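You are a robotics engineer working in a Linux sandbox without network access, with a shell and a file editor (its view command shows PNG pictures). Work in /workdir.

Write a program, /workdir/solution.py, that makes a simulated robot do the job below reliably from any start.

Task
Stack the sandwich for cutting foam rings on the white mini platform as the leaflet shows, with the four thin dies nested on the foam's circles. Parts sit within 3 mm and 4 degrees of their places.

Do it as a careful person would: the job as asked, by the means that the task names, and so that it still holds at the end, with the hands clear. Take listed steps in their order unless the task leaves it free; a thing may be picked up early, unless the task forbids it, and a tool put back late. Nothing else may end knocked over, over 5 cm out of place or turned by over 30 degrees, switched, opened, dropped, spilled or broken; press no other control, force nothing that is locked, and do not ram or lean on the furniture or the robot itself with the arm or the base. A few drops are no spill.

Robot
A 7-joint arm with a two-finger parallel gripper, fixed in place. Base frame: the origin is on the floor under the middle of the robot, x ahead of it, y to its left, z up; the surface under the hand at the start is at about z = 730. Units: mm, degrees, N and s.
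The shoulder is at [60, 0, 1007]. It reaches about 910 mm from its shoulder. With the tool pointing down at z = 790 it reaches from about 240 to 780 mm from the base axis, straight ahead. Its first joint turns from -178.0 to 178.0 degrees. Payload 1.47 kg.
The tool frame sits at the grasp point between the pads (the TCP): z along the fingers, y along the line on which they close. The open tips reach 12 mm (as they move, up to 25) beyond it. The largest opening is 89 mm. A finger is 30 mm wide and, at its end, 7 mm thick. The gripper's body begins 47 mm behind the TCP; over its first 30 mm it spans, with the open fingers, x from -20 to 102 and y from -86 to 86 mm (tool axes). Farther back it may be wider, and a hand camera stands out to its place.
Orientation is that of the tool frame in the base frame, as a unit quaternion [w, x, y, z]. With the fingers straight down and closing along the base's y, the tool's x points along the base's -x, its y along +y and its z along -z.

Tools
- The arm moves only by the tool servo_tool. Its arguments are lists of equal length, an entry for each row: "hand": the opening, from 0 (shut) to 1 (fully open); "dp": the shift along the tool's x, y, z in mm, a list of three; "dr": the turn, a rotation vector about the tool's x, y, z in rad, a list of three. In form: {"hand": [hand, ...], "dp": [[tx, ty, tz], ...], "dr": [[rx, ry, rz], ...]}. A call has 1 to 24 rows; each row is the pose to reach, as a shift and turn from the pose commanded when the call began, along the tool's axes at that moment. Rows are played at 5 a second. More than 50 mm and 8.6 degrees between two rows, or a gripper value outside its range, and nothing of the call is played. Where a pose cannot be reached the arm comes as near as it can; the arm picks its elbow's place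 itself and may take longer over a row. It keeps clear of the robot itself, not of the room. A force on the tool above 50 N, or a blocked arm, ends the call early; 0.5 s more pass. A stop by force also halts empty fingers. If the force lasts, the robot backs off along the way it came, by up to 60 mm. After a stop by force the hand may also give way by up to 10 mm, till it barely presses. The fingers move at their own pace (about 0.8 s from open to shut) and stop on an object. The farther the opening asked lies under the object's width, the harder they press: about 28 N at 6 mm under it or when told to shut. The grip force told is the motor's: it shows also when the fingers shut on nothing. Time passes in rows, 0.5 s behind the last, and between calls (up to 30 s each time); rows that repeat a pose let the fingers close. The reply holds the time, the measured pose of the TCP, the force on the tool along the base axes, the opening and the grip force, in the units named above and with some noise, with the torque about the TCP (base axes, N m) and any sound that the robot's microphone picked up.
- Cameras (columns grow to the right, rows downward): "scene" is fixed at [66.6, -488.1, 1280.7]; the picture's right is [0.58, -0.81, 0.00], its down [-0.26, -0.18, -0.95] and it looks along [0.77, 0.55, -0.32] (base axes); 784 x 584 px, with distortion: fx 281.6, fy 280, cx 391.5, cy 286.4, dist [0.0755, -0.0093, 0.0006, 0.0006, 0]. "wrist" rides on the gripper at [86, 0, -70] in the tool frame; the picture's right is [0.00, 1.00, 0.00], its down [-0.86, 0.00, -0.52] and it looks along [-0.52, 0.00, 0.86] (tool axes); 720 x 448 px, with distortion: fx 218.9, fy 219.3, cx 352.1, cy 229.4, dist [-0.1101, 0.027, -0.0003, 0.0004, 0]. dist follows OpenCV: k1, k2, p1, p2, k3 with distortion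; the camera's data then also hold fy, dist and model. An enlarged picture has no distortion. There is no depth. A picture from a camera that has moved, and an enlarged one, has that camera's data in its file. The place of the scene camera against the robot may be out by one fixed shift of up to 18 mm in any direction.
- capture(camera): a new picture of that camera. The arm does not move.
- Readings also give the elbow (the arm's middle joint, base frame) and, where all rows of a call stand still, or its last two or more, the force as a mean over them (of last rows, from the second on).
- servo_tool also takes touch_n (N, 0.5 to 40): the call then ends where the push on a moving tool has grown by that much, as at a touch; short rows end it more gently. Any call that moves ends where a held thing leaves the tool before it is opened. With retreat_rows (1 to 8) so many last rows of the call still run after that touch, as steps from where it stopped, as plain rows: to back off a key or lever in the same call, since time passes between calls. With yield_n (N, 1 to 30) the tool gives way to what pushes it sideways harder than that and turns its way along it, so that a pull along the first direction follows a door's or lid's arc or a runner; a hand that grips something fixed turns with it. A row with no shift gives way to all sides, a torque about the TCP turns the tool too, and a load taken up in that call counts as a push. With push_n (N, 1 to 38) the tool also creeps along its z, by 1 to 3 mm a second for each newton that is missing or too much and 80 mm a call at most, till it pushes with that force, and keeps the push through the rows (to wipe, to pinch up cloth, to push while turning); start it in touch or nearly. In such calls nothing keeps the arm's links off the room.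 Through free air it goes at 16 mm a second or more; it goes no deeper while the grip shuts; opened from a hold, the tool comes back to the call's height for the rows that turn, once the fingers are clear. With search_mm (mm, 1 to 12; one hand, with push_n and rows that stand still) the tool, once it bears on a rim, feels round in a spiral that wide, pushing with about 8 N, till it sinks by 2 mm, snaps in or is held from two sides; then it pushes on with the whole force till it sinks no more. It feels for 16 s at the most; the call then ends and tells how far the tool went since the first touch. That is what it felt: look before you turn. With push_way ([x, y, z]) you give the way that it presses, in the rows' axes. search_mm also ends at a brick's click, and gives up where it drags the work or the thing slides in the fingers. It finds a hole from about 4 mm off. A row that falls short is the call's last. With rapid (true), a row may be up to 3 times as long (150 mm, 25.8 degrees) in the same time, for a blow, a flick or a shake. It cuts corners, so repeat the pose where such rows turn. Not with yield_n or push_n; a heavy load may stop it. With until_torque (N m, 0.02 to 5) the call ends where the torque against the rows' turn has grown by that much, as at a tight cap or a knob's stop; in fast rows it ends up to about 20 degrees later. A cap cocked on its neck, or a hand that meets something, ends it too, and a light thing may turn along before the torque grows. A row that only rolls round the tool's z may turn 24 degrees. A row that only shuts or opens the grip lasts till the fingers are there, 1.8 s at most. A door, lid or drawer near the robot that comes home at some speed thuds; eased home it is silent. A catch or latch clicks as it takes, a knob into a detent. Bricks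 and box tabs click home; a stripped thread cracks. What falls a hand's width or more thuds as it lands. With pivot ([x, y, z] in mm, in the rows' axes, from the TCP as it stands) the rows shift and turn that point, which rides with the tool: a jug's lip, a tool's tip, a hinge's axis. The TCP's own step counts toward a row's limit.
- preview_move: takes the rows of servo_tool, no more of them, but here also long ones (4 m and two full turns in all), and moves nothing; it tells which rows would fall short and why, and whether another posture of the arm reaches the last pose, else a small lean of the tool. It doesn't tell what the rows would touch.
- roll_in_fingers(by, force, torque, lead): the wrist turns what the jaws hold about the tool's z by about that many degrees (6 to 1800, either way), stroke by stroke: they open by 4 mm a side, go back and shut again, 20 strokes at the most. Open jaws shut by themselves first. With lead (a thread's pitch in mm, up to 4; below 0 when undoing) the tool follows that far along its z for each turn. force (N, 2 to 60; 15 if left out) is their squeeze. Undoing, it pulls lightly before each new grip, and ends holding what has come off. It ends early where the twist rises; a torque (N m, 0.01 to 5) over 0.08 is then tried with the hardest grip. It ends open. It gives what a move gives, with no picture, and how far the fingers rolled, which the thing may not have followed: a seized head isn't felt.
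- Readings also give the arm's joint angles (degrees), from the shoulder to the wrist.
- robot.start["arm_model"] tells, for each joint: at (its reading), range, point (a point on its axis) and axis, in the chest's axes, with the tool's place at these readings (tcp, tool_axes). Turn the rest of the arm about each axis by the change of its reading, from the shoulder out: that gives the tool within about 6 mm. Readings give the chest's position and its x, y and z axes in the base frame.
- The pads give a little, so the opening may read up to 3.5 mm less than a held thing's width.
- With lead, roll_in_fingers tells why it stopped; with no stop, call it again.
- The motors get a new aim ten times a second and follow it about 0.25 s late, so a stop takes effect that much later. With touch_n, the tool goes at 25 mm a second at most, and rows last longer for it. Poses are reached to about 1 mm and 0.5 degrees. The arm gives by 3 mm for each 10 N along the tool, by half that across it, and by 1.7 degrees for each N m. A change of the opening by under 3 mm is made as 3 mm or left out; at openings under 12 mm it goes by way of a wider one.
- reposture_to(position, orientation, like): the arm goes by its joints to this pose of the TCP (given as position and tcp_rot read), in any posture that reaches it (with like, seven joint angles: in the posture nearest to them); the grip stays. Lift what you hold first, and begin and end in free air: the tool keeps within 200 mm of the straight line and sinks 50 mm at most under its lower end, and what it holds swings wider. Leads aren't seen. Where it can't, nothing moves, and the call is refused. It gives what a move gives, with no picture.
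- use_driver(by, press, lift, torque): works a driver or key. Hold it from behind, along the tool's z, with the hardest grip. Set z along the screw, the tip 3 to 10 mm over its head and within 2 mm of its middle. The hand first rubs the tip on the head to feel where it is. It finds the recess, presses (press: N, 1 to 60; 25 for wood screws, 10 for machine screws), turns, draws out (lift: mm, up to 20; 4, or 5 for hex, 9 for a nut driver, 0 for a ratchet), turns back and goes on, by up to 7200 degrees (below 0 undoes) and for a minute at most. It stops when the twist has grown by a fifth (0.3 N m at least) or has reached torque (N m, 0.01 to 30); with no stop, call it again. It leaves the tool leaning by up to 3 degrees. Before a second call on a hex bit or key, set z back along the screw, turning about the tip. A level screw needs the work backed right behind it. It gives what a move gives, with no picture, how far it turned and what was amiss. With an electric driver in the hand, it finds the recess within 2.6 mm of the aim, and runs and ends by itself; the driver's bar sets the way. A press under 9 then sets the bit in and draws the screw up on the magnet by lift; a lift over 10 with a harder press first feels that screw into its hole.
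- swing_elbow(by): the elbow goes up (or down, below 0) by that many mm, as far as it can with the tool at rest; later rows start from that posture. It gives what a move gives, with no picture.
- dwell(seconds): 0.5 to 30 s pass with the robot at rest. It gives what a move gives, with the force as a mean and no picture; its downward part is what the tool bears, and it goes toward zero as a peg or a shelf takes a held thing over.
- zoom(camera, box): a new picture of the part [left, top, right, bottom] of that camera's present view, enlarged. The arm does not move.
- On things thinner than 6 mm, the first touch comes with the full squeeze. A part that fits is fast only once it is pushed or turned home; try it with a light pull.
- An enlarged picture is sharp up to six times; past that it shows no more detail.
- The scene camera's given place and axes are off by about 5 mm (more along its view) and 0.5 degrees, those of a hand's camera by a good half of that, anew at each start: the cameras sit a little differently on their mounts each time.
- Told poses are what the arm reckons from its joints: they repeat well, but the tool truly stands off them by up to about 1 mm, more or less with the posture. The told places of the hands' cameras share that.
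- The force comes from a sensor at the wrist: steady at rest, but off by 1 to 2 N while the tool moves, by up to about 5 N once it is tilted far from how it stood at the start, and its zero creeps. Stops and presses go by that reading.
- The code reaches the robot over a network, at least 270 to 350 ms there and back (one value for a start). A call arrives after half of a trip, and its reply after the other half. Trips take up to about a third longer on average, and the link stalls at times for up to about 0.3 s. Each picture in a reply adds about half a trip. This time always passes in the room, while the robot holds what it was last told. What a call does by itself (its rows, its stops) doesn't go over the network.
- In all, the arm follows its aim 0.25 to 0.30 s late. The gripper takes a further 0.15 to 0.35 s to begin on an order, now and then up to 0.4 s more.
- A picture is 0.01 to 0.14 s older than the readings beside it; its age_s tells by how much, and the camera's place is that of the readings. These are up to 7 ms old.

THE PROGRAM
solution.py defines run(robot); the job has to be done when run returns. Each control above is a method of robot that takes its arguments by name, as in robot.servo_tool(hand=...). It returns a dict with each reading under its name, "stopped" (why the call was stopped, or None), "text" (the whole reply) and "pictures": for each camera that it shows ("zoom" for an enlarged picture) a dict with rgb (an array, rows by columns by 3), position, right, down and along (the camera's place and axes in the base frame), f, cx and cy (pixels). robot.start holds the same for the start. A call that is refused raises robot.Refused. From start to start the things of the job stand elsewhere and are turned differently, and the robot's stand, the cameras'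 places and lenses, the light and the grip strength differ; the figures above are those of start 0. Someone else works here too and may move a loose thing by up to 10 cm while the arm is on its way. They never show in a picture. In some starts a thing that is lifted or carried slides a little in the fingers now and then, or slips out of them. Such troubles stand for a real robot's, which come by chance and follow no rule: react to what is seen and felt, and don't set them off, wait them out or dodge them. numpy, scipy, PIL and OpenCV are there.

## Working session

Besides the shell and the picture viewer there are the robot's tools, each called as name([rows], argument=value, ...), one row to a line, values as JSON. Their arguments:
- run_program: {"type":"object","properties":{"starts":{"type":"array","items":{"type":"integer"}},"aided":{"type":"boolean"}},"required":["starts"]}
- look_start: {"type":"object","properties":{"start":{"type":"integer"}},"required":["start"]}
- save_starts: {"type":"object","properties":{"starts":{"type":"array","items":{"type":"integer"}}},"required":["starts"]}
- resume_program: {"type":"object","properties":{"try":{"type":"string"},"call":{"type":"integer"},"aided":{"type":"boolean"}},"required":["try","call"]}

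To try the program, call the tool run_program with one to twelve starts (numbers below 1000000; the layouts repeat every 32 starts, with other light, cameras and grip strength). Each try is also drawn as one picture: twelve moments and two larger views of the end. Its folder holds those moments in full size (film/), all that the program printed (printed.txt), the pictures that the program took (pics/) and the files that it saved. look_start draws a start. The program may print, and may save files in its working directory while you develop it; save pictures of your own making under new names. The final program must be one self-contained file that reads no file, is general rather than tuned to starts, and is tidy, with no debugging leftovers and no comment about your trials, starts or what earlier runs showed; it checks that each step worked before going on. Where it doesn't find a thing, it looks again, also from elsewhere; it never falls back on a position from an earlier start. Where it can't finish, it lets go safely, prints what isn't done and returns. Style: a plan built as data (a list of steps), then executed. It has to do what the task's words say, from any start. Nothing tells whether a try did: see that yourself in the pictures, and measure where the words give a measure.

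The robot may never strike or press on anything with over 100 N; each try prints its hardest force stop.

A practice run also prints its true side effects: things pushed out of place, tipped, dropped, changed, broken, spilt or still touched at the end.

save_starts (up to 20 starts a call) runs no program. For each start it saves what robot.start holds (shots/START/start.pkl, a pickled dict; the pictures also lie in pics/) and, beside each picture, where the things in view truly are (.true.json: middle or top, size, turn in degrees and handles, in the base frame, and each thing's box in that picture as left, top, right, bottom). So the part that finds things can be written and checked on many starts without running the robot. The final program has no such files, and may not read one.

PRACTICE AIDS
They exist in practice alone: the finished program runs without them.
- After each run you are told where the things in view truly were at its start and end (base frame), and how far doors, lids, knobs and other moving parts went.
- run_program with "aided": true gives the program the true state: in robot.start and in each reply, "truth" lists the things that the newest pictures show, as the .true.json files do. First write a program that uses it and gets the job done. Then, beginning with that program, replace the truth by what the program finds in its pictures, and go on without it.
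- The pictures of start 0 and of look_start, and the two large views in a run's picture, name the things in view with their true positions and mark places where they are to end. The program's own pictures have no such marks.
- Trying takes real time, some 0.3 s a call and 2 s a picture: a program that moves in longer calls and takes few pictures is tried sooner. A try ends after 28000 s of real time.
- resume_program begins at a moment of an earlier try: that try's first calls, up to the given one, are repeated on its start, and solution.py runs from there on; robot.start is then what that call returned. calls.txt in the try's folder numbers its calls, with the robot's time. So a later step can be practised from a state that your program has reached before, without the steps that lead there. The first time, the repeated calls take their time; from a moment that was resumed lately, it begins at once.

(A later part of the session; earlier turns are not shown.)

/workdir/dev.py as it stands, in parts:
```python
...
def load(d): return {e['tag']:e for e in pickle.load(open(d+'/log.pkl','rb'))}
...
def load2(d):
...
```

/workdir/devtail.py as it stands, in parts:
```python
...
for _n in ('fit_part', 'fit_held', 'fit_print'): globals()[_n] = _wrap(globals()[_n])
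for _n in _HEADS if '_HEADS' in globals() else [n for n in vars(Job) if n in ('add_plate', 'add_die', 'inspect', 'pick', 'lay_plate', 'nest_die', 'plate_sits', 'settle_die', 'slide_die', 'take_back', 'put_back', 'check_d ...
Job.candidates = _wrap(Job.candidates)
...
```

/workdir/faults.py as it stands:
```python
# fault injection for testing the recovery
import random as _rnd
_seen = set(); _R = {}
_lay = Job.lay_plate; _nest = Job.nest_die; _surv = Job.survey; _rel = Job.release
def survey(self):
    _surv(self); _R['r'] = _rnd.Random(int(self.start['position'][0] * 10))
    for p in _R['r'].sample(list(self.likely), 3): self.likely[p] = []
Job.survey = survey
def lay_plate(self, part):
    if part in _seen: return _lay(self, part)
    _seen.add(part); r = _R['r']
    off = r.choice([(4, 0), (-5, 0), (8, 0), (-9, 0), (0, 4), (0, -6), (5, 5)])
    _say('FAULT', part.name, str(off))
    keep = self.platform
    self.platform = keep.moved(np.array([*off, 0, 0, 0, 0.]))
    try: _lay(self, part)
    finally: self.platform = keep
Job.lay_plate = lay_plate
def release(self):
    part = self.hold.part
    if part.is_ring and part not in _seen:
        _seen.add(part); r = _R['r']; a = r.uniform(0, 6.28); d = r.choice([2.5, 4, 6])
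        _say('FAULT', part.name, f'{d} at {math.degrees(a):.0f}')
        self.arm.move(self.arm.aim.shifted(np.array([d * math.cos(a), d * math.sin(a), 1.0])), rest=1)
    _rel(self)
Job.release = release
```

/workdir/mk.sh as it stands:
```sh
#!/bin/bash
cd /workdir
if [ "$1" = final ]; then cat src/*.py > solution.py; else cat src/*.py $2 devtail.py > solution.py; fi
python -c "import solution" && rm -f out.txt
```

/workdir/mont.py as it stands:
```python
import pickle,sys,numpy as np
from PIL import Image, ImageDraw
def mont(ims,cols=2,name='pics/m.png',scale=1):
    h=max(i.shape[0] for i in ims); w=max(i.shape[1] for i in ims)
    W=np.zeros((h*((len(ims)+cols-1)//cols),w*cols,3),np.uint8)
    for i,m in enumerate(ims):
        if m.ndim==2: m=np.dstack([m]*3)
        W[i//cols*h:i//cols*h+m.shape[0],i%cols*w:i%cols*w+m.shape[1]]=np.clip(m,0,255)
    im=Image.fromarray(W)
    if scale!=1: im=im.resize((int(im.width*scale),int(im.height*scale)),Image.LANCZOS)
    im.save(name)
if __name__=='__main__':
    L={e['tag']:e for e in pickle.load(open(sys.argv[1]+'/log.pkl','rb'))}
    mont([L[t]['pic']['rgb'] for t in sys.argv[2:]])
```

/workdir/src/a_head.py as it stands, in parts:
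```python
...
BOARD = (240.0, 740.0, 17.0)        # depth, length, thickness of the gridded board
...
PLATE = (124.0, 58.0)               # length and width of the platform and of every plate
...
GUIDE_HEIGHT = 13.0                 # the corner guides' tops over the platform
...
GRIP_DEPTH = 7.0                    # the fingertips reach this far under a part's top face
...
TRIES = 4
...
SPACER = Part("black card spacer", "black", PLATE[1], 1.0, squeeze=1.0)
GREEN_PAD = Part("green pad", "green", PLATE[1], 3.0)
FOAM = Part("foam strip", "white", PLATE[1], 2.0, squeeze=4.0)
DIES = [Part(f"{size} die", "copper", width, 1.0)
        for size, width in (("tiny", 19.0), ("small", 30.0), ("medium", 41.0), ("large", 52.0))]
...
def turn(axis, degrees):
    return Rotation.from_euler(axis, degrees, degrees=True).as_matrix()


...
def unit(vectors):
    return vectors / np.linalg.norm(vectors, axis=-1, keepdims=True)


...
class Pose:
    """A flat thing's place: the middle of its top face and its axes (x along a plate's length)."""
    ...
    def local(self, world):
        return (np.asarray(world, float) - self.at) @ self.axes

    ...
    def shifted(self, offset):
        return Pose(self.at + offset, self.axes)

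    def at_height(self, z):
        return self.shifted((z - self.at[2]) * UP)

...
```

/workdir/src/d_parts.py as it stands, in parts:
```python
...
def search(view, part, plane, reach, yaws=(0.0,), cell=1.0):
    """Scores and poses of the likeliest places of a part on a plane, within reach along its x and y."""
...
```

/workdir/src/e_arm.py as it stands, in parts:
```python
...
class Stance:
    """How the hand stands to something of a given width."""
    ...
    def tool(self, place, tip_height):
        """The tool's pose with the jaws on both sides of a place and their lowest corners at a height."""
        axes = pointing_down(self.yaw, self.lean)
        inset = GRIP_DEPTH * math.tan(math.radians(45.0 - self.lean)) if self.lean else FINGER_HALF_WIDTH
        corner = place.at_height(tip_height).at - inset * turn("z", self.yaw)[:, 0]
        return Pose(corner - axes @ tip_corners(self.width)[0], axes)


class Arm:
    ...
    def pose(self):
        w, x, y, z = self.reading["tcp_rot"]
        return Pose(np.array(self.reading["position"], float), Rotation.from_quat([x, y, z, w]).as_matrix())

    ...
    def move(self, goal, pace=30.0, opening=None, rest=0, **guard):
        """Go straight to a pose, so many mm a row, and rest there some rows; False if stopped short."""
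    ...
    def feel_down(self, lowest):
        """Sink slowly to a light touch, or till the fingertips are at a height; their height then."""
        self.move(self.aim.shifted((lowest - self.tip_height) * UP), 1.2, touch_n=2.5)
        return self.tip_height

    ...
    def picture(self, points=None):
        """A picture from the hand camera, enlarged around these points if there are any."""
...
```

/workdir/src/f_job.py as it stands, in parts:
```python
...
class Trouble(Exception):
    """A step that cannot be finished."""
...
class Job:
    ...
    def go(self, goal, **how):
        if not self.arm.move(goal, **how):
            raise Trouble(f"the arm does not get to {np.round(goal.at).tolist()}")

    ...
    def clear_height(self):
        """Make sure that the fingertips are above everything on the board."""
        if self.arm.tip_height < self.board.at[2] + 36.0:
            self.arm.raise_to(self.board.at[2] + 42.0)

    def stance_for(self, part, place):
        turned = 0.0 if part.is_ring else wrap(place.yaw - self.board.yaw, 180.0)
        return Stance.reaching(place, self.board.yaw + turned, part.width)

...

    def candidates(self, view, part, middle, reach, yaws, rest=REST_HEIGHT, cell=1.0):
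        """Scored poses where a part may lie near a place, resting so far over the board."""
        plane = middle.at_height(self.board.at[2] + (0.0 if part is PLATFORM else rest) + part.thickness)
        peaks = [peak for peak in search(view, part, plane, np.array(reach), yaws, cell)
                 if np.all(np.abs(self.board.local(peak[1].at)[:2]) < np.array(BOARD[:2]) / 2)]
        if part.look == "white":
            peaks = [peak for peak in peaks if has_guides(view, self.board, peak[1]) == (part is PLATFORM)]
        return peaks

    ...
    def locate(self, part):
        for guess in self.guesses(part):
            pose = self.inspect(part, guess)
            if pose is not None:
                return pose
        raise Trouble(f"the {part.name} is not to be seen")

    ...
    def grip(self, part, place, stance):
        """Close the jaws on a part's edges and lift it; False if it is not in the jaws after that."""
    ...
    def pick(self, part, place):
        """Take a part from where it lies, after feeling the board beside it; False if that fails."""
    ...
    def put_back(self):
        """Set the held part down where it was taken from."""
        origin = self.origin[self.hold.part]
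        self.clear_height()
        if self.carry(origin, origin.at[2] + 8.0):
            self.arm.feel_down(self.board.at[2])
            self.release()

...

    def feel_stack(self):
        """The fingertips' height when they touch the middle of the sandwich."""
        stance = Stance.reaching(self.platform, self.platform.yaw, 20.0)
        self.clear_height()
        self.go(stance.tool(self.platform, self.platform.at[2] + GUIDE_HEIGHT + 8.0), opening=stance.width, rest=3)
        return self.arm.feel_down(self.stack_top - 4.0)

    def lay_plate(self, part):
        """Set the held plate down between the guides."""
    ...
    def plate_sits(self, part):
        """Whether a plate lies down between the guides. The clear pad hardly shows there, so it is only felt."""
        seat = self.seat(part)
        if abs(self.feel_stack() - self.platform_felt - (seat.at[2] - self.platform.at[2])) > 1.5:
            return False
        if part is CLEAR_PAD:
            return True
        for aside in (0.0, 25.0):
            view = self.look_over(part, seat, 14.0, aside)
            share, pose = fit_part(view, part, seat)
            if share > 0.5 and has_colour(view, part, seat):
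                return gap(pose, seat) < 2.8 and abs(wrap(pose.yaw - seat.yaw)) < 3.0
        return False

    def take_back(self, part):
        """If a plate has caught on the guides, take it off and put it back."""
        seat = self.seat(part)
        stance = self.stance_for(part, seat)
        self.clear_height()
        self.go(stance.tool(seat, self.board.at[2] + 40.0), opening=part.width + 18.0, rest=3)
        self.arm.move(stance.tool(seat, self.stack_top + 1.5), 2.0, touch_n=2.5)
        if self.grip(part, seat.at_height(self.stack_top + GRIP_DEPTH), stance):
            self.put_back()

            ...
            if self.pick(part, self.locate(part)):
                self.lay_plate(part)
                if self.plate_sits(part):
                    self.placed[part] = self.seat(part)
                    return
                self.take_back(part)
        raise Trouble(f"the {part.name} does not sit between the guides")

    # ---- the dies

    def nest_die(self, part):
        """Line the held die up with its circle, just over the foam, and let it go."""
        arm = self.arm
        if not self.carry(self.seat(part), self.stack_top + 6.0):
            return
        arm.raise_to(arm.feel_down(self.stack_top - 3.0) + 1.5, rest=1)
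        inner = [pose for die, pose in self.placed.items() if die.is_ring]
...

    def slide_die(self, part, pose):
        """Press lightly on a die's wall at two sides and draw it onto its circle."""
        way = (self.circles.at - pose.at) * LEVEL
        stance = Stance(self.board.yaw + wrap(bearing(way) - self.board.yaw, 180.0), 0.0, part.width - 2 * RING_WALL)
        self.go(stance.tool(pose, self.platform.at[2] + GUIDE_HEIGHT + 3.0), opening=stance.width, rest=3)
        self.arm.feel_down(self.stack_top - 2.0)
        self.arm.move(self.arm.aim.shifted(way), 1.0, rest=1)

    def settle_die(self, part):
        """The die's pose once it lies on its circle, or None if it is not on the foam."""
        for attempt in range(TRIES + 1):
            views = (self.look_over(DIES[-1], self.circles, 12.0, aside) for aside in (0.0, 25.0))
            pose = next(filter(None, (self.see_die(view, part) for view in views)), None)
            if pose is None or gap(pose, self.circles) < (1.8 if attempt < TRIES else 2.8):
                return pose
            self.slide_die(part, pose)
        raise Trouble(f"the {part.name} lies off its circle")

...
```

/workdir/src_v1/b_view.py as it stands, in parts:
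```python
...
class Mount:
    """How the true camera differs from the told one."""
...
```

```bash
cd /workdir; sed -n '/> add_plate  green/,$p' runs/016_start2/out.txt | grep -v candidates | cut -c1-190 | head -30; echo; sed -n '/> add_plate  green/,$p' runs/016_start3/out.txt | grep -v candidates | cut -c1-190 | head -22; echo;  grep -E "FAULT|sits|take_back|put_back" runs/016_start*/out.txt | cut -c10-80;  sed -n '/FAULT tiny/,$p' runs/016_start1/out.txt | grep -E "fit_part|feel|slide|!!" | cut -c1-190
```

```text
> add_plate  green
  > inspect  green <-0.4 225.1 z759.7 y-0.0 t0.0>
    fit_part #76 green <-0.4 225.1 z759.7 y-0.0 t0.0> -> [1.00 <-0.1 225.0 z760.0 y-0.0 t0.0>] TRUE<-0.3 225.4 z759.0 y-0.0 t0.0>t0
  inspect -> <-0.1 225.0 z760.0 y-0.0 t0.0>
  > pick  green <-0.1 225.0 z760.0 y-0.0 t0.0>
    feel_down  742.68 -> 747.72
    set_jaws  56.00 -> None w=58.0 f=18.0 tip=753.0 t=161.3
  pick -> True
  > lay_plate  green
    FAULT green pad (0, 4)
    fit_held #82 green <-0.3 220.9 z794.4 y-0.0 t0.0> -> [0.89 <0.1 220.3 z794.4 y-0.0 t0.1>] TRUE<-0.3 221.4 z793.5 y-0.0 t0.0>t0
    fit_held #85 green <-1.2 0.5 z779.3 y-0.0 t0.4> -> [1.00 <-1.2 0.4 z779.6 y-0.1 t0.4>] TRUE<-1.8 0.8 z778.5 y-0.0 t0.0>t0
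    fit_held #87 green <0.2 -0.0 z780.0 y-0.1 t0.4> -> [1.00 <0.1 -0.1 z779.5 y-0.1 t0.4>] TRUE<-0.4 0.8 z778.5 y-0.0 t0.0>t0
    feel_down  757.68 -> 767.11
    set_jaws  68.00 -> None w=68.1 f=0.1 tip=769.4 t=174.9
  > plate_sits  green
    feel_down  754.68 -> 769.70
  plate_sits -> False
  > take_back  green
    set_jaws  56.00 -> None w=55.9 f=0.8 tip=760.6 t=189.7
    set_jaws  71.00 -> None w=71.3 f=0.1 tip=763.1 t=191.9
  > inspect  green <-0.1 225.0 z760.0 y-0.0 t0.0>
  > inspect  green <-0.5 0.1 z759.7 y-0.0 t0.0>
    fit_part #106 green <-1.5 -0.9 z759.7 y-0.0 t0.0> -> [0.46 <-0.4 -1.3 z759.7 y0.1 t0.0>] TRUE<0.3 -0.2 z761.0 y-0.0 t0.0>t0
  > inspect  green <-32.0 -34.4 z759.7 y90.0 t0.0>
  > inspect  green <1.0 0.1 z759.7 y-0.0 t0.0>
    fit_part #116 green <-1.0 -0.9 z759.7 y-0.0 t0.0> -> [0.45 <-0.4 -1.4 z759.7 y0.1 t0.0>] TRUE<0.3 -0.2 z761.0 y-0.0 t0.0>t0
  > inspect  green <-30.5 0.1 z750.7 y-0.0 t0.0>
clock 242.2

> add_plate  green
  > inspect  green <-0.4 225.2 z759.0 y-0.0 t0.0>
    fit_part #86 green <-0.4 225.2 z759.0 y-0.0 t0.0> -> [1.00 <-0.1 224.9 z759.4 y0.0 t0.0>] TRUE<0.4 225.4 z759.0 y-0.0 t0.0>t0
  inspect -> <-0.1 224.9 z759.4 y0.0 t0.0>
  > pick  green <-0.1 224.9 z759.4 y0.0 t0.0>
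    feel_down  741.95 -> 747.08
    set_jaws  56.00 -> None w=58.0 f=17.4 tip=752.5 t=188.4
  pick -> True
  > lay_plate  green
    FAULT green pad (0, 4)
    fit_held #92 green <-0.6 220.1 z793.7 y0.0 t0.1> -> [0.88 <0.1 219.7 z794.0 y-0.2 t0.1>] TRUE<0.4 220.4 z793.5 y-0.0 t0.0>t0
    fit_held #95 green <-0.6 0.4 z779.4 y-0.2 t0.1> -> [1.00 <-1.1 1.0 z779.4 y-0.1 t0.1>] TRUE<-0.8 1.4 z779.0 y-0.0 t0.0>t0
    fit_held #97 green <-0.6 0.5 z779.6 y-0.1 t0.1> -> [1.00 <-0.4 0.2 z779.2 y-0.1 t0.1>] TRUE<-0.8 0.4 z779.0 y-0.0 t0.0>t0
    feel_down  756.95 -> 766.63
    set_jaws  68.00 -> None w=68.0 f=0.0 tip=768.9 t=203.0
  > plate_sits  green
    feel_down  753.95 -> 769.41
  plate_sits -> False
  > take_back  green
    set_jaws  56.00 -> None w=56.4 f=1.2 tip=760.6 t=219.1
    set_jaws  71.00 -> None w=71.2 f=0.0 tip=762.1 t=221.4
  > inspect  green <-0.1 224.9 z759.4 y0.0 t0.0>

start1/out.txt:    FAULT black card spacer (8, 0)
start1/out.txt:  > plate_sits  black
start1/out.txt:  plate_sits -> False
start1/out.txt:  > take_back  black
start1/out.txt:    > put_back 
start1/out.txt:  > plate_sits  black
start1/out.txt:  plate_sits -> True
start1/out.txt:    FAULT green pad (-9, 0)
start1/out.txt:  > plate_sits  green
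start1/out.txt:  plate_sits -> False
start1/out.txt:  > take_back  green
start1/out.txt:    > put_back 
start1/out.txt:  > plate_sits  green
start1/out.txt:  plate_sits -> True
start1/out.txt:    FAULT foam strip (-5, 0)
start1/out.txt:  > plate_sits  foam
start1/out.txt:  plate_sits -> False
start1/out.txt:  > take_back  foam
start1/out.txt:    > put_back 
start1/out.txt:  > plate_sits  foam
start1/out.txt:  plate_sits -> True
start1/out.txt:    FAULT tiny die 6 at 240
start2/out.txt:    FAULT black card spacer (4, 0)
start2/out.txt:  > plate_sits  black
start2/out.txt:  plate_sits -> False
start2/out.txt:  > take_back  black
start2/out.txt:    > put_back 
start2/out.txt:  > plate_sits  black
start2/out.txt:  plate_sits -> True
start2/out.txt:    FAULT green pad (0, 4)
start2/out.txt:  > plate_sits  green
start2/out.txt:  plate_sits -> False
start2/out.txt:  > take_back  green
start3/out.txt:    FAULT black card spacer (0, 4)
start3/out.txt:  > plate_sits  black
start3/out.txt:  plate_sits -> False
start3/out.txt:  > take_back  black
start3/out.txt:  > plate_sits  black
start3/out.txt:  plate_sits -> True
start3/out.txt:    FAULT green pad (0, 4)
start3/out.txt:  > plate_sits  green
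start3/out.txt:  plate_sits -> False
start3/out.txt:  > take_back  green
      fit_part #203 tiny <-3.1 -5.6 z764.0 y-0.0 t0.0> -> [1.00 <-3.4 -5.5 z764.1 y-0.0 t0.0>] TRUE<-2.4 -4.7 z764.0 y-0.0 t0.0>t0
    > slide_die  tiny <-3.5 -5.2 z763.9 y-0.0 t0.0>
      feel_down  761.31 -> 763.88
      fit_part #209 tiny <-3.1 -5.6 z764.0 y-0.0 t0.0> -> [1.00 <-3.3 -5.4 z764.1 y-0.0 t0.0>] TRUE<-2.4 -4.7 z764.0 y-0.0 t0.0>t0
    > slide_die  tiny <-3.3 -5.1 z764.0 y-0.0 t0.0>
      feel_down  761.31 -> 764.06
      fit_part #215 tiny <-3.1 -4.6 z764.0 y-0.0 t0.0> -> [1.00 <-3.2 -5.0 z764.1 y-0.0 t0.0>] TRUE<-2.4 -4.7 z764.0 y-0.0 t0.0>t0
    > slide_die  tiny <-3.3 -4.8 z763.9 y-0.0 t0.0>
      feel_down  761.31 -> 763.89
      fit_part #221 tiny <-2.1 -4.6 z764.0 y-0.0 t0.0> -> [1.00 <-2.7 -4.4 z764.1 y-0.0 t0.0>] TRUE<-1.4 -3.7 z764.0 y-0.0 t0.0>t0
    > slide_die  tiny <-2.8 -4.3 z764.1 y-0.0 t0.0>
      feel_down  761.31 -> 763.94
      fit_part #227 tiny <-2.1 -4.6 z764.0 y-0.0 t0.0> -> [1.00 <-2.8 -4.3 z764.1 y-0.0 t0.0>] TRUE<-1.4 -3.7 z764.0 y-0.0 t0.0>t0
    > slide_die  tiny <-2.8 -4.1 z764.1 y-0.0 t0.0>
      feel_down  761.31 -> 763.92
```

```bash
cd /workdir; python - <<'E'
def sub(f,a,b):
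    s=open(f).read(); assert s.count(a)==1,(f,a,s.count(a)); open(f,'w').write(s.replace(a,b))
f='src/f_job.py'
s=open(f).read()
a=s.index('    def take_back(self'); b=s.index('    # ---- the dies')
s=s[:a]+'''    def settle_plate(self, part):
        """Whether a plate sits. If it has caught on the guides, the jaws square it or take it back."""
        seat = self.seat(part)
        stance = self.stance_for(part, seat)
        for _ in range(2):
            if self.plate_sits(part):
                return True
            self.clear_height()
            self.go(stance.tool(seat, self.board.at[2] + 40.0), opening=part.width + 18.0, rest=3)
            self.arm.move(stance.tool(seat, self.as_felt(self.stack_top) + 1.0), 2.0, touch_n=2.5)
            if self.grip(part, seat.at_height(self.stack_top + GRIP_DEPTH), stance):
                self.put_back()
                return False
        return self.plate_sits(part)

    def add_plate(self, part):
        for _ in range(TRIES):
            if self.pick(part, self.locate(part)):
                self.lay_plate(part)
                if self.settle_plate(part):
                    self.placed[part] = self.seat(part)
                    return
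        raise Trouble(f"the {part.name} does not sit between the guides")

'''+s[b:]
open(f,'w').write(s)
sub(f,'''    def feel_stack(self):''','''    def as_felt(self, height):
        """The fingertips' height when they touch something of this height over the platform."""
        return height + self.platform_felt - self.platform.at[2]

    def feel_stack(self):''')
sub(f,"if abs(self.feel_stack() - self.platform_felt - (seat.at[2] - self.platform.at[2])) > 1.5:","if abs(self.feel_stack() - self.as_felt(seat.at[2])) > 1.5:")
sub(f,'''        peaks = [peak for peak in search(view, part, plane, np.array(reach), yaws, cell)
                 if np.all(np.abs(self.board.local(peak[1].at)[:2]) < np.array(BOARD[:2]) / 2)]
''','''        peaks = [peak for peak in search(view, part, plane, np.array(reach), yaws, cell) if self.is_loose(peak[1])]
''')
sub(f,'''    def candidates(self,''','''    def is_loose(self, pose):
        """Whether a place is on the board and off the sandwich."""
        def covers(thing, size):
            return np.all(np.abs(thing.local(pose.at)[:2]) < np.array(size) / 2)
        return covers(self.board, BOARD[:2]) and not (self.platform and covers(self.platform, PLATE))

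    def candidates(self,''')
sub(f,"self.arm.move(self.arm.aim.shifted(way), 1.0, rest=1)","self.arm.move(self.arm.aim.shifted(way), 1.0, rest=2, push_n=5.0)")
sub('devtail.py',"'take_back'","'settle_plate'")
E
grep -n "" runs/016_start1/calls.txt | sed -n '200,212p' | cut -c1-200
cat > res1.py <<'E'
# resume test: restore the job's state from an earlier log
import pickle as _p0
_D = _p0.load(open('/workdir/runs/016_start1/log2.pkl', 'rb'))
_LENS = _p0.load(open('/workdir/shots/1/start.pkl','rb')) if False else None
E
ls shots | head -40 | tr '\n' ' '
```

```text
200:200 383.4 s servo_tool
201:201 384.7 s servo_tool
202:202 386.4 s servo_tool
203:203 386.7 s zoom
204:204 390.4 s servo_tool
205:205 393.3 s servo_tool
206:206 395.8 s servo_tool
207:207 397.0 s servo_tool
208:208 399.9 s servo_tool
209:209 400.3 s zoom
210:210 404.0 s servo_tool
211:211 406.9 s servo_tool
212:212 409.4 s servo_tool
0 1 10 11 12 13 14 15 16 17 18 19 2 20 21 22 23 24 25 26 27 28 29 3 30 31 4 5 6 7 8 9 
```

```bash
cd /workdir; cat > mkres.py <<'E'
import pickle,sys,numpy as np
d,nplaced,body=sys.argv[1],int(sys.argv[2]),sys.argv[3]
D=pickle.load(open(d+'/log2.pkl','rb'))
R=lambda t:'('+','.join('np.array(%r)'%np.asarray(x).tolist() for x in t)+')'
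open('res1.py','w').write(f'''
_oi = Job.__init__
def _init2(self, robot):
    r = robot.capture(camera='wrist'); robot.start = dict(robot.start, **{{k: v for k, v in r.items() if v is not None}})
    _oi(self, robot)
    self.arm.opening = robot.start['gripper_width']
    self.mount = Mount(*{R(D['mount'])}); self.board = Pose(*{R(D['board'])}); self.platform = Pose(*{R(D['platform'])})
    self.circles = {'Pose(*%s)'%R(D['circles']) if D['circles'] else None}; self.platform_felt = self.platform.at[2] + 0.7
    for p in [SPACER, GREEN_PAD, FOAM, *DIES][:{nplaced}]: self.placed[p] = self.seat(p)
Job.__init__ = _init2
{body}
''')
E
python mkres.py runs/016_start1 3 "PLAN=[('settle',Job.settle_die,DIES[0])]"; ./mk.sh dev res1.py
```

```text
(no output)
```

resume_program(try="016_start1", call=202, aided=true)

```text
start 1: the program ran to its end; ended at 455 s after 32 calls; force stops 0; side effects: none; picture: runs/017_start1/film.png
truly, at the start (base frame, mm): black card spacer middle [542.0, -220.0, 756.0], turned -90.0 degrees; green mini pad middle [542.0, 130.0, 757.0], turned -90.0 degrees; marked foam strip middle [542.0, -320.0, 757.0], turned -90.0 degrees; tiny copper circle die middle [580.0, -410.0, 757.0], turned -90.0 degrees; small copper circle die middle [505.0, 220.0, 757.0], turned -90.0 degrees; medium copper circle die middle [505.0, -410.0, 757.0], turned -90.0 degrees; large copper circle die middle [580.0, 220.0, 757.0], turned -90.0 degrees; clear mini pad middle [542.0, 30.0, 757.0], turned -90.0 degrees; white mini platform middle [542.0, -95.0, 752.0], turned -90.0 degrees; thin die board middle [570.0, -95.0, 750.0], turned -90.0 degrees
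truly, at the end (base frame, mm): green mini pad middle [543.0, -94.0, 759.0], turned -90.0 degrees; marked foam strip middle [542.0, -94.0, 762.0], turned -90.0 degrees; tiny copper circle die middle [540.0, -98.0, 764.0], turned -90.0 degrees; small copper circle die middle [505.0, 220.0, 757.0], turned -90.0 degrees; medium copper circle die middle [505.0, -410.0, 757.0], turned -90.0 degrees; large copper circle die middle [580.0, 220.0, 757.0], turned -90.0 degrees; clear mini pad middle [542.0, 30.0, 757.0], turned -90.0 degrees; white mini platform middle [543.0, -94.0, 752.0], turned -90.0 degrees; thin die board middle [570.0, -95.0, 750.0], turned -90.0 degrees; die sandwich leaflet middle [841.0, -199.0, 863.0], turned -93.0 degrees
Stopped: the tiny die lies off its circle. Not done: settle.
```

```bash
cd /workdir; python - <<'E'
f='src/f_job.py'
s=open(f).read()
a=s.index('    def slide_die(self'); b=s.index('    def settle_die')
s=s[:a]+'''    def push_die(self, part, pose):
        """Push a die toward its circle with one finger, along a diagonal so that both fingers stay on the foam."""
        play, way = 4.0, self.circles.at - pose.at
        yaw = max(self.platform.yaw + np.array([-45.0, 45.0]), key=lambda yaw: abs(way @ turn("z", yaw)[:, 1]))
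        across = turn("z", yaw)[:, 1]
        shift = way @ across * across
        stance = Stance(yaw, 0.0, part.width + np.linalg.norm(shift) + 2 * play)
        self.go(stance.tool(pose.shifted(shift / 2), self.platform.at[2] + GUIDE_HEIGHT + 3.0),
                opening=stance.width, rest=3)
        self.arm.feel_down(self.stack_top - 2.0)
        self.arm.move(self.arm.aim.shifted(shift + play * unit(shift)), 1.0, rest=2, push_n=1.5)

'''+s[b:]
s=s.replace('self.slide_die(','self.push_die(')
open(f,'w').write(s)
E
sed -i "s/'slide_die'/'push_die'/" devtail.py; ./mk.sh dev res1.py
```

```text
(no output)
```

resume_program(try="016_start1", call=202, aided=true)

```text
start 1: the program ran to its end; ended at 418 s after 16 calls; force stops 0; side effects: none; picture: runs/018_start1/film.png
truly, at the start (base frame, mm): black card spacer middle [542.0, -220.0, 756.0], turned -90.0 degrees; green mini pad middle [542.0, 130.0, 757.0], turned -90.0 degrees; marked foam strip middle [542.0, -320.0, 757.0], turned -90.0 degrees; tiny copper circle die middle [580.0, -410.0, 757.0], turned -90.0 degrees; small copper circle die middle [505.0, 220.0, 757.0], turned -90.0 degrees; medium copper circle die middle [505.0, -410.0, 757.0], turned -90.0 degrees; large copper circle die middle [580.0, 220.0, 757.0], turned -90.0 degrees; clear mini pad middle [542.0, 30.0, 757.0], turned -90.0 degrees; white mini platform middle [542.0, -95.0, 752.0], turned -90.0 degrees; thin die board middle [570.0, -95.0, 750.0], turned -90.0 degrees
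truly, at the end (base frame, mm): green mini pad middle [542.0, -95.0, 759.0], turned -90.0 degrees; marked foam strip middle [542.0, -94.0, 762.0], turned -90.0 degrees; tiny copper circle die middle [541.0, -95.0, 764.0], turned -91.0 degrees; small copper circle die middle [505.0, 220.0, 757.0], turned -90.0 degrees; medium copper circle die middle [505.0, -410.0, 757.0], turned -90.0 degrees; large copper circle die middle [580.0, 220.0, 757.0], turned -90.0 degrees; clear mini pad middle [542.0, 30.0, 757.0], turned -90.0 degrees; white mini platform middle [542.0, -95.0, 752.0], turned -90.0 degrees; thin die board middle [570.0, -95.0, 750.0], turned -90.0 degrees; die sandwich leaflet middle [841.0, -199.0, 863.0], turned -93.0 degrees
The sandwich is stacked.
```

```bash
cd /workdir; grep -E "fit_part|feel|push|!!" runs/018_start1/out.txt | cut -c1-190
```

```text
    fit_part #3 tiny <-3.1 -5.6 z764.0 y-0.0 t0.0> -> [1.00 <-3.7 -5.6 z764.1 y-0.0 t0.0>] TRUE<-2.4 -4.7 z764.0 y-0.0 t0.0>t0
  > push_die  tiny <-3.6 -5.3 z763.8 y-0.0 t0.0>
    feel_down  761.31 -> 763.23
    fit_part #9 tiny <0.9 -1.6 z764.0 y-0.0 t0.0> -> [1.00 <0.3 -1.6 z764.1 y-0.0 t0.0>] TRUE<1.6 -0.7 z764.0 y-1.0 t0.0>t0
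  > push_die  tiny <0.1 -1.7 z763.9 y-0.0 t0.0>
    feel_down  761.31 -> 762.74
    fit_part #15 tiny <-1.1 -0.6 z764.0 y-0.0 t0.0> -> [1.00 <-1.3 -0.4 z764.1 y-0.0 t0.0>] TRUE<-0.4 0.3 z764.0 y-1.0 t0.0>t0
```

```bash
cd /workdir; ./mk.sh dev faults.py
```

```text
(no output)
```

run_program(starts=[1,2,3,4], aided=true)

```text
start 1: the program ran to its end; ended at 426 s after 218 calls; force stops 0; side effects: none; picture: runs/019_start1/film.png
truly, at the start (base frame, mm): black card spacer middle [542.0, -220.0, 756.0], turned -90.0 degrees; green mini pad middle [542.0, 130.0, 757.0], turned -90.0 degrees; marked foam strip middle [542.0, -320.0, 757.0], turned -90.0 degrees; tiny copper circle die middle [580.0, -410.0, 757.0], turned -90.0 degrees; small copper circle die middle [505.0, 220.0, 757.0], turned -90.0 degrees; medium copper circle die middle [505.0, -410.0, 757.0], turned -90.0 degrees; large copper circle die middle [580.0, 220.0, 757.0], turned -90.0 degrees; clear mini pad middle [542.0, 30.0, 757.0], turned -90.0 degrees; white mini platform middle [542.0, -95.0, 752.0], turned -90.0 degrees; thin die board middle [570.0, -95.0, 750.0], turned -90.0 degrees
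truly, at the end (base frame, mm): black card spacer middle [542.0, -95.0, 757.0], turned -90.0 degrees; green mini pad middle [542.0, -94.0, 759.0], turned -90.0 degrees; marked foam strip middle [540.0, -190.0, 755.0], turned -92.0 degrees; tiny copper circle die middle [580.0, -410.0, 757.0], turned -90.0 degrees; small copper circle die middle [505.0, 220.0, 757.0], turned -90.0 degrees; medium copper circle die middle [505.0, -410.0, 757.0], turned -90.0 degrees; large copper circle die middle [580.0, 220.0, 757.0], turned -90.0 degrees; clear mini pad middle [542.0, 30.0, 757.0], turned -90.0 degrees; white mini platform middle [542.0, -95.0, 752.0], turned -90.0 degrees; thin die board middle [570.0, -95.0, 750.0], turned -90.0 degrees; die sandwich leaflet middle [841.0, -199.0, 863.0], turned -93.0 degrees
Stopped: the foam strip does not sit between the guides. Not done: lay the foam strip, find the foam's circles, nest the tiny die, nest the small die, nest the medium die, nest the large die, lay the clear pad, check the dies.

start 2: the program ran to its end; ended at 630 s after 330 calls; force stops 0; side effects: none; picture: runs/019_start2/film.png
truly, at the start (base frame, mm): black card spacer middle [574.0, 334.0, 756.0], turned -45.0 degrees; green mini pad middle [327.0, 581.0, 757.0], turned -45.0 degrees; marked foam strip middle [645.0, 263.0, 757.0], turned -45.0 degrees; tiny copper circle die middle [735.0, 226.0, 757.0], turned -45.0 degrees; small copper circle die middle [237.0, 619.0, 757.0], turned -45.0 degrees; medium copper circle die middle [682.0, 173.0, 757.0], turned -45.0 degrees; large copper circle die middle [290.0, 672.0, 757.0], turned -45.0 degrees; clear mini pad middle [397.0, 511.0, 757.0], turned -45.0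 degrees
truly, at the end (base frame, mm): green mini pad middle [486.0, 422.0, 759.0], turned -45.0 degrees; marked foam strip middle [486.0, 422.0, 762.0], turned -45.0 degrees; tiny copper circle die middle [484.0, 421.0, 763.0], turned -44.0 degrees; small copper circle die middle [484.0, 423.0, 763.0], turned -44.0 degrees; medium copper circle die middle [486.0, 422.0, 763.0], turned -43.0 degrees; large copper circle die middle [487.0, 421.0, 763.0], turned -45.0 degrees; clear mini pad middle [486.0, 422.0, 765.0], turned -45.0 degrees; white mini platform middle [486.0, 423.0, 752.0], turned -45.0 degrees; thin die board middle [506.0, 442.0, 750.0], turned -45.0 degrees; die sandwich leaflet middle [656.0, 628.0, 863.0], turned -46.0 degrees
The sandwich is stacked.

start 3: the program ran to its end; ended at 646 s after 329 calls; force stops 0; side effects: none; picture: runs/019_start3/film.png
truly, at the start (base frame, mm): black card spacer middle [592.0, -270.0, 756.0], turned -90.0 degrees; green mini pad middle [592.0, 80.0, 757.0], turned -90.0 degrees; marked foam strip middle [592.0, -370.0, 757.0], turned -90.0 degrees; small copper circle die middle [555.0, 170.0, 757.0], turned -90.0 degrees; medium copper circle die middle [555.0, -460.0, 757.0], turned -90.0 degrees; large copper circle die middle [630.0, 170.0, 757.0], turned -90.0 degrees; clear mini pad middle [592.0, -20.0, 757.0], turned -90.0 degrees; white mini platform middle [592.0, -145.0, 752.0], turned -90.0 degrees; thin die board middle [620.0, -145.0, 750.0], turned -90.0 degrees
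truly, at the end (base frame, mm): green mini pad middle [592.0, -145.0, 759.0], turned -90.0 degrees; marked foam strip middle [592.0, -145.0, 762.0], turned -90.0 degrees; tiny copper circle die middle [592.0, -145.0, 763.0], turned -89.0 degrees; small copper circle die middle [591.0, -144.0, 763.0], turned -89.0 degrees; medium copper circle die middle [591.0, -144.0, 763.0], turned -92.0 degrees; large copper circle die middle [593.0, -146.0, 763.0], turned -90.0 degrees; clear mini pad middle [593.0, -145.0, 765.0], turned -90.0 degrees; white mini platform middle [592.0, -145.0, 752.0], turned -90.0 degrees; thin die board middle [620.0, -145.0, 750.0], turned -90.0 degrees; die sandwich leaflet middle [891.0, -146.0, 863.0], turned -93.0 degrees
The sandwich is stacked.

start 4: the program ran to its end; ended at 567 s after 312 calls; force stops 0; side effects: none; picture: runs/019_start4/film.png
truly, at the start (base frame, mm): black card spacer middle [592.0, -320.0, 756.0], turned -90.0 degrees; green mini pad middle [592.0, 30.0, 757.0], turned -90.0 degrees; marked foam strip middle [592.0, -420.0, 757.0], turned -90.0 degrees; small copper circle die middle [555.0, 120.0, 757.0], turned -90.0 degrees; medium copper circle die middle [555.0, -510.0, 757.0], turned -90.0 degrees; large copper circle die middle [630.0, 120.0, 757.0], turned -90.0 degrees; clear mini pad middle [592.0, -70.0, 757.0], turned -90.0 degrees; white mini platform middle [592.0, -195.0, 752.0], turned -90.0 degrees; thin die board middle [620.0, -195.0, 750.0], turned -90.0 degrees
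truly, at the end (base frame, mm): green mini pad middle [592.0, -195.0, 759.0], turned -90.0 degrees; marked foam strip middle [592.0, -194.0, 762.0], turned -90.0 degrees; tiny copper circle die middle [592.0, -195.0, 763.0], turned -91.0 degrees; small copper circle die middle [593.0, -194.0, 763.0], turned -90.0 degrees; medium copper circle die middle [592.0, -195.0, 763.0], turned -90.0 degrees; large copper circle die middle [591.0, -195.0, 763.0], turned -90.0 degrees; clear mini pad middle [593.0, -195.0, 765.0], turned -90.0 degrees; white mini platform middle [592.0, -195.0, 752.0], turned -90.0 degrees; thin die board middle [620.0, -195.0, 750.0], turned -90.0 degrees; die sandwich leaflet middle [884.0, -106.0, 863.0], turned -97.0 degrees
The sandwich is stacked.
```

```bash
cd /workdir; for d in runs/019_*; do echo $d; grep -E "FAULT|settle.* ->|put_back|> push|!!" $d/out.txt | sed 's/^ *//; s/ z7[^>]*>/>/' | cut -c1-70 | tr '\n' ';'; echo; done
```

```text
runs/019_start1
FAULT black card spacer (8, 0);> put_back ;settle_plate -> False;settle_plate -> True;FAULT green pad (-9, 0);> put_back ;settle_plate -> False;settle_plate -> True;FAULT foam strip (-5, 0);> put_back ;!! call 150 servo_tool stopped in row 7: the held thing left the tool;;settle_plate -> False;
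runs/019_start2
FAULT black card spacer (4, 0);> put_back ;settle_plate -> False;settle_plate -> True;FAULT green pad (0, 4);settle_plate -> True;FAULT foam strip (-9, 0);> put_back ;settle_plate -> False;settle_plate -> True;FAULT tiny die 6 at 207;> push_die  tiny <-6.7 1.7>;> push_die  tiny <-3.7 -1.2>;settle_die -> <-2.2 0.2>;FAULT small die 2.5 at 149;> push_die  small <-1.7 2.0>;settle_die -> <-0.8 1.2>;FAULT medium die 4 at 52;> push_die  medium <2.5 1.1>;settle_die -> <0.8 -0.6>;FAULT large die 2.5 at 72;> push_die  large <2.2 0.6>;settle_die -> <0.4 -1.4>;FAULT clear pad (0, -6);> put_back ;settle_plate -> False;settle_plate -> True;
runs/019_start3
FAULT black card spacer (0, 4);settle_plate -> True;FAULT green pad (0, 4);> put_back ;settle_plate -> False;settle_plate -> True;FAULT foam strip (0, 4);settle_plate -> True;FAULT tiny die 6 at 282;> push_die  tiny <0.4 -5.5>;> push_die  tiny <-2.5 -2.6>;settle_die -> <-1.4 -1.2>;FAULT small die 6 at 197;> push_die  small <-7.3 -1.7>;> push_die  small <-5.9 -0.2>;> push_die  small <-5.1 0.4>;> push_die  small <-3.5 -0.7>;settle_die -> <-3.0 -0.1>;FAULT medium die 6 at 97;> push_die  medium <-3.6 5.7>;> push_die  medium <-1.2 2.1>;> push_die  medium <-0.7 1.7>;settle_die -> <-2.1 0.3>;FAULT large die 2.5 at 279;> push_die  large <-0.9 -2.2>;settle_die -> <-0.2 -1.8>;FAULT clear pad (0, 4);> put_back ;settle_plate -> False;settle_plate -> True;
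runs/019_start4
FAULT black card spacer (0, -6);settle_plate -> True;FAULT green pad (8, 0);> put_back ;settle_plate -> False;settle_plate -> True;FAULT foam strip (-9, 0);> put_back ;settle_plate -> False;settle_plate -> True;FAULT tiny die 6 at 39;> push_die  tiny <5.0 4.0>;settle_die -> <0.4 -0.7>;FAULT small die 2.5 at 335;> push_die  small <2.2 -0.4>;settle_die -> <1.1 0.6>;FAULT medium die 2.5 at 250;> push_die  medium <-1.1 -1.8>;settle_die -> <0.3 -0.8>;FAULT large die 4 at 305;> push_die  large <2.1 -3.5>;settle_die -> <-0.4 -0.8>;FAULT clear pad (0, 4);> put_back ;settle_plate -> False;settle_plate -> True;
```

```bash
cd /workdir; sed -n '/FAULT foam/,$p' runs/019_start1/out.txt | grep -v "candidates.*\[\]" | cut -c1-170 | head -50; python - <<'E'
from dev import *
L,V,B,P=load2('runs/019_start1')
ks=[k for k in sorted(L) if k>135]; print(ks)
ims=[V(k).picture['rgb'] for k in [ks[0],ks[1],ks[3],ks[-1]]]
Image.fromarray(np.vstack([np.hstack(ims[:2]),np.hstack(ims[2:])])).resize((1080,672)).save('pics/m.png')
E
```

```text
    FAULT foam strip (-5, 0)
    fit_held #135 foam <4.8 -224.2 z793.2 y-0.0 t0.0> -> [1.00 <4.6 -224.6 z792.8 y-0.1 t0.1>] TRUE<5.7 -224.8 z793.0 y0.1 t0.0>t0
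    fit_held #138 foam <-0.3 -0.0 z777.7 y0.0 t0.4> -> [1.00 <-0.3 0.2 z777.8 y-0.0 t0.1>] TRUE<0.5 0.2 z778.0 y0.1 t0.0>t0
    feel_down  759.70 -> 763.92
    set_jaws  68.00 -> None w=67.9 f=0.0 tip=766.3 t=277.4
  > settle_plate  foam
    > plate_sits  foam
      feel_down  756.70 -> 768.48
    plate_sits -> False
    set_jaws  54.00 -> None w=58.1 f=9.9 tip=761.9 t=291.9
    > put_back 
      fit_held #149 foam <-0.1 -0.3 z792.3 y-0.0 t0.1> -> [0.74 <-4.9 -1.0 z792.0 y0.1 t3.6>] TRUE<-4.5 -0.8 z792.5 y0.1 t0.0>t4
      !! call 150 servo_tool stopped in row 7: the held thing left the tool; the commanded pose is now the measured one [544.6, -268.3, 807.4]
      set_jaws  71.00 -> None w=70.7 f=0.1 tip=789.1 t=298.4
  settle_plate -> False
  > inspect  foam <0.2 -224.8 z758.0 y-0.0 t0.0>
  candidates  #155 foam -> [[0.52 <-0.1 -90.0 z757.7 y0.0 t0.0>] [0.36 <-58.6 -216.0 z757.7 y-90.0 t0.0>] [0.35 <-5.0 -78.1 z757.7 y20.0 t0.0>]]
  candidates  #155 foam -> [[0.69 <-3.1 -91.5 z748.7 y0.0 t0.0>] [0.47 <1.2 -80.5 z748.7 y-15.0 t0.0>] [0.43 <-63.1 -214.5 z748.7 y-90.0 t0.0>]]
  > inspect  foam <-3.1 -91.5 z748.7 y0.0 t0.0>
    candidates  #157 foam -> [[0.73 <-1.5 -97.5 z757.7 y-3.0 t0.0>] [0.31 <12.9 -97.4 z757.7 y0.0 t0.0>] [0.27 <-17.4 -96.7 z757.7 y-3.0 t0.0>]]
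    candidates  #157 foam -> [[0.63 <-4.5 -97.4 z748.7 y-3.0 t0.0>] [0.29 <13.5 -98.3 z748.7 y-3.0 t0.0>]]
    fit_part #157 foam <-1.5 -97.5 z757.7 y-3.0 t0.0> -> [0.59 <-2.1 -96.9 z757.5 y-2.5 t0.0>] TRUE<-1.4 -95.8 z756.5 y-1.9 t0.0>t14
    fit_part #157 foam <-4.5 -97.4 z748.7 y-3.0 t0.0> -> [0.39 <-3.5 -97.6 z748.7 y-3.8 t0.0>] TRUE<-1.4 -95.8 z756.5 y-1.9 t0.0>t14
  inspect -> <-2.1 -96.9 z757.5 y-2.5 t0.0>
  > pick  foam <-2.1 -96.9 z757.5 y-2.5 t0.0>
    feel_down  741.70 -> 747.09
    set_jaws  54.00 -> None w=53.5 f=0.1 tip=750.1 t=318.5
    set_jaws  71.00 -> None w=70.7 f=0.1 tip=753.9 t=320.8
  pick -> False
  > inspect  foam <-2.1 -96.9 z757.5 y-2.5 t0.0>
    candidates  #165 foam -> [[0.72 <-1.1 -97.0 z757.7 y-2.5 t0.0>] [0.31 <12.9 -97.6 z757.7 y-2.5 t0.0>]]
    candidates  #165 foam -> [[0.65 <-4.1 -96.8 z748.7 y-2.5 t0.0>] [0.32 <12.9 -97.6 z748.7 y-2.5 t0.0>] [0.29 <-14.0 -95.4 z748.7 y-2.5 t0.0>]]
    fit_part #165 foam <-1.1 -97.0 z757.7 y-2.5 t0.0> -> [0.45 <-1.8 -96.8 z757.7 y-3.3 t0.0>] TRUE<-1.4 -95.8 z756.5 y-1.9 t0.0>t14
    fit_part #165 foam <-4.1 -96.8 z748.7 y-2.5 t0.0> -> [0.47 <-3.2 -97.0 z748.8 y-3.1 t0.0>] TRUE<-1.4 -95.8 z756.5 y-1.9 t0.0>t14
  candidates  #167 foam -> [[0.58 <1.4 -94.5 z757.7 y0.0 t0.0>] [0.56 <-52.7 -61.5 z757.7 y0.0 t0.0>] [0.44 <-64.5 -62.6 z757.7 y-5.0 t0.0>]]
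  candidates  #167 foam -> [[0.60 <-60.1 -64.5 z748.7 y-5.0 t0.0>] [0.51 <-0.6 -98.9 z748.7 y5.0 t0.0>] [0.48 <-1.9 -67.3 z748.7 y5.0 t0.0>]]
  > inspect  foam <-60.1 -64.5 z748.7 y-5.0 t0.0>
    candidates  #169 foam -> [[0.34 <-45.3 -66.8 z757.7 y-5.0 t0.0>] [0.29 <-46.2 -77.8 z757.7 y-5.0 t0.0>]]
    candidates  #169 foam -> [[0.23 <-55.0 -69.4 z748.7 y1.0 t0.0>]]
  > inspect  foam <1.4 -94.5 z757.7 y0.0 t0.0>
    candidates  #171 foam -> [[0.72 <-0.8 -97.3 z757.7 y-3.0 t0.0>] [0.30 <17.2 -98.3 z757.7 y-3.0 t0.0>] [0.23 <-2.5 -76.8 z757.7 y9.0 t0.0>]]
    candidates  #171 foam -> [[0.66 <-4.8 -97.1 z748.7 y-3.0 t0.0>] [0.29 <17.2 -98.3 z748.7 y-3.0 t0.0>]]
    fit_part #171 foam <-0.8 -97.3 z757.7 y-3.0 t0.0> -> [0.51 <-2.0 -96.9 z757.6 y-2.9 t0.0>] TRUE<-1.4 -95.8 z756.5 y-1.9 t0.0>t14
    fit_part #171 foam <-4.8 -97.1 z748.7 y-3.0 t0.0> -> [0.42 <-3.8 -97.3 z748.7 y-3.6 t0.0>] TRUE<-1.4 -95.8 z756.5 y-1.9 t0.0>t14
  candidates  #173 foam -> [[0.53 <-1.6 -87.5 z757.7 y5.0 t0.0>] [0.43 <-1.1 -98.9 z757.7 y10.0 t0.0>] [0.42 <-73.3 -86.0 z757.7 y-30.0 t0.0>]]
  candidates  #173 foam -> [[0.66 <-3.1 -91.5 z748.7 y0.0 t0.0>] [0.47 <-0.3 -80.1 z748.7 y-15.0 t0.0>] [0.43 <-63.1 -214.5 z748.7 y-90.0 t0.0>]]
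  > inspect  foam <-3.1 -91.5 z748.7 y0.0 t0.0>
    candidates  #175 foam -> [[0.73 <-0.4 -96.6 z757.7 y-3.0 t0.0>] [0.30 <14.6 -97.4 z757.7 y-3.0 t0.0>] [0.29 <-10.4 -97.1 z757.7 y-3.0 t0.0>]]
    candidates  #175 foam -> [[0.64 <-4.5 -97.4 z748.7 y-3.0 t0.0>] [0.29 <14.6 -97.4 z748.7 y-3.0 t0.0>]]
    fit_part #175 foam <-0.4 -96.6 z757.7 y-3.0 t0.0> -> [0.55 <-2.0 -96.6 z757.6 y-2.7 t0.0>] TRUE<-1.4 -95.8 z756.5 y-1.9 t0.0>t14
[138, 149, 153, 155, 157, 165, 167, 169, 171, 173, 175, 183, 185, 187, 189, 191, 193, 195, 197, 199, 201, 203, 205, 207, 209, 211]Traceback (most recent call last):
  File "<stdin>", line 5, in <module>
    return _nx.concatenate(arrs, 1, dtype=dtype, casting=casting)
           ~~~~~~~~~~~~~~~^^^^^^^^^^^^^^^^^^^^^^^^^^^^^^^^^^^^^^^
ValueError: all the input array dimensions except for the concatenation axis must match exactly, but along dimension 0, the array at index 0 has size 448 and the array at index 1 has size 450
```

View /workdir/pics/m.png

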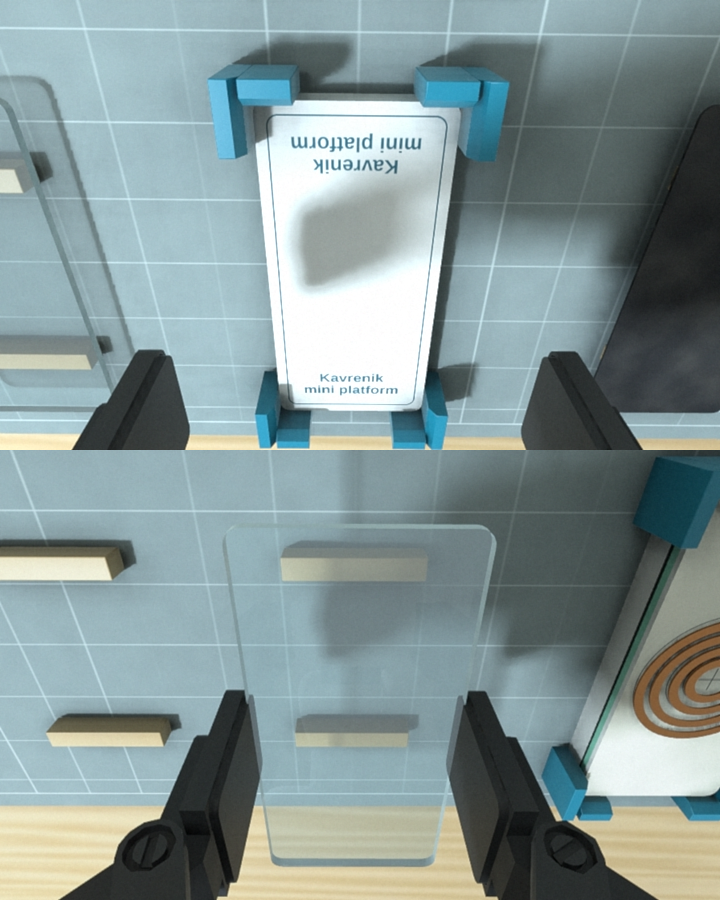

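```bash
cd /workdir; ./mk.sh
```

```text
(no output)
```

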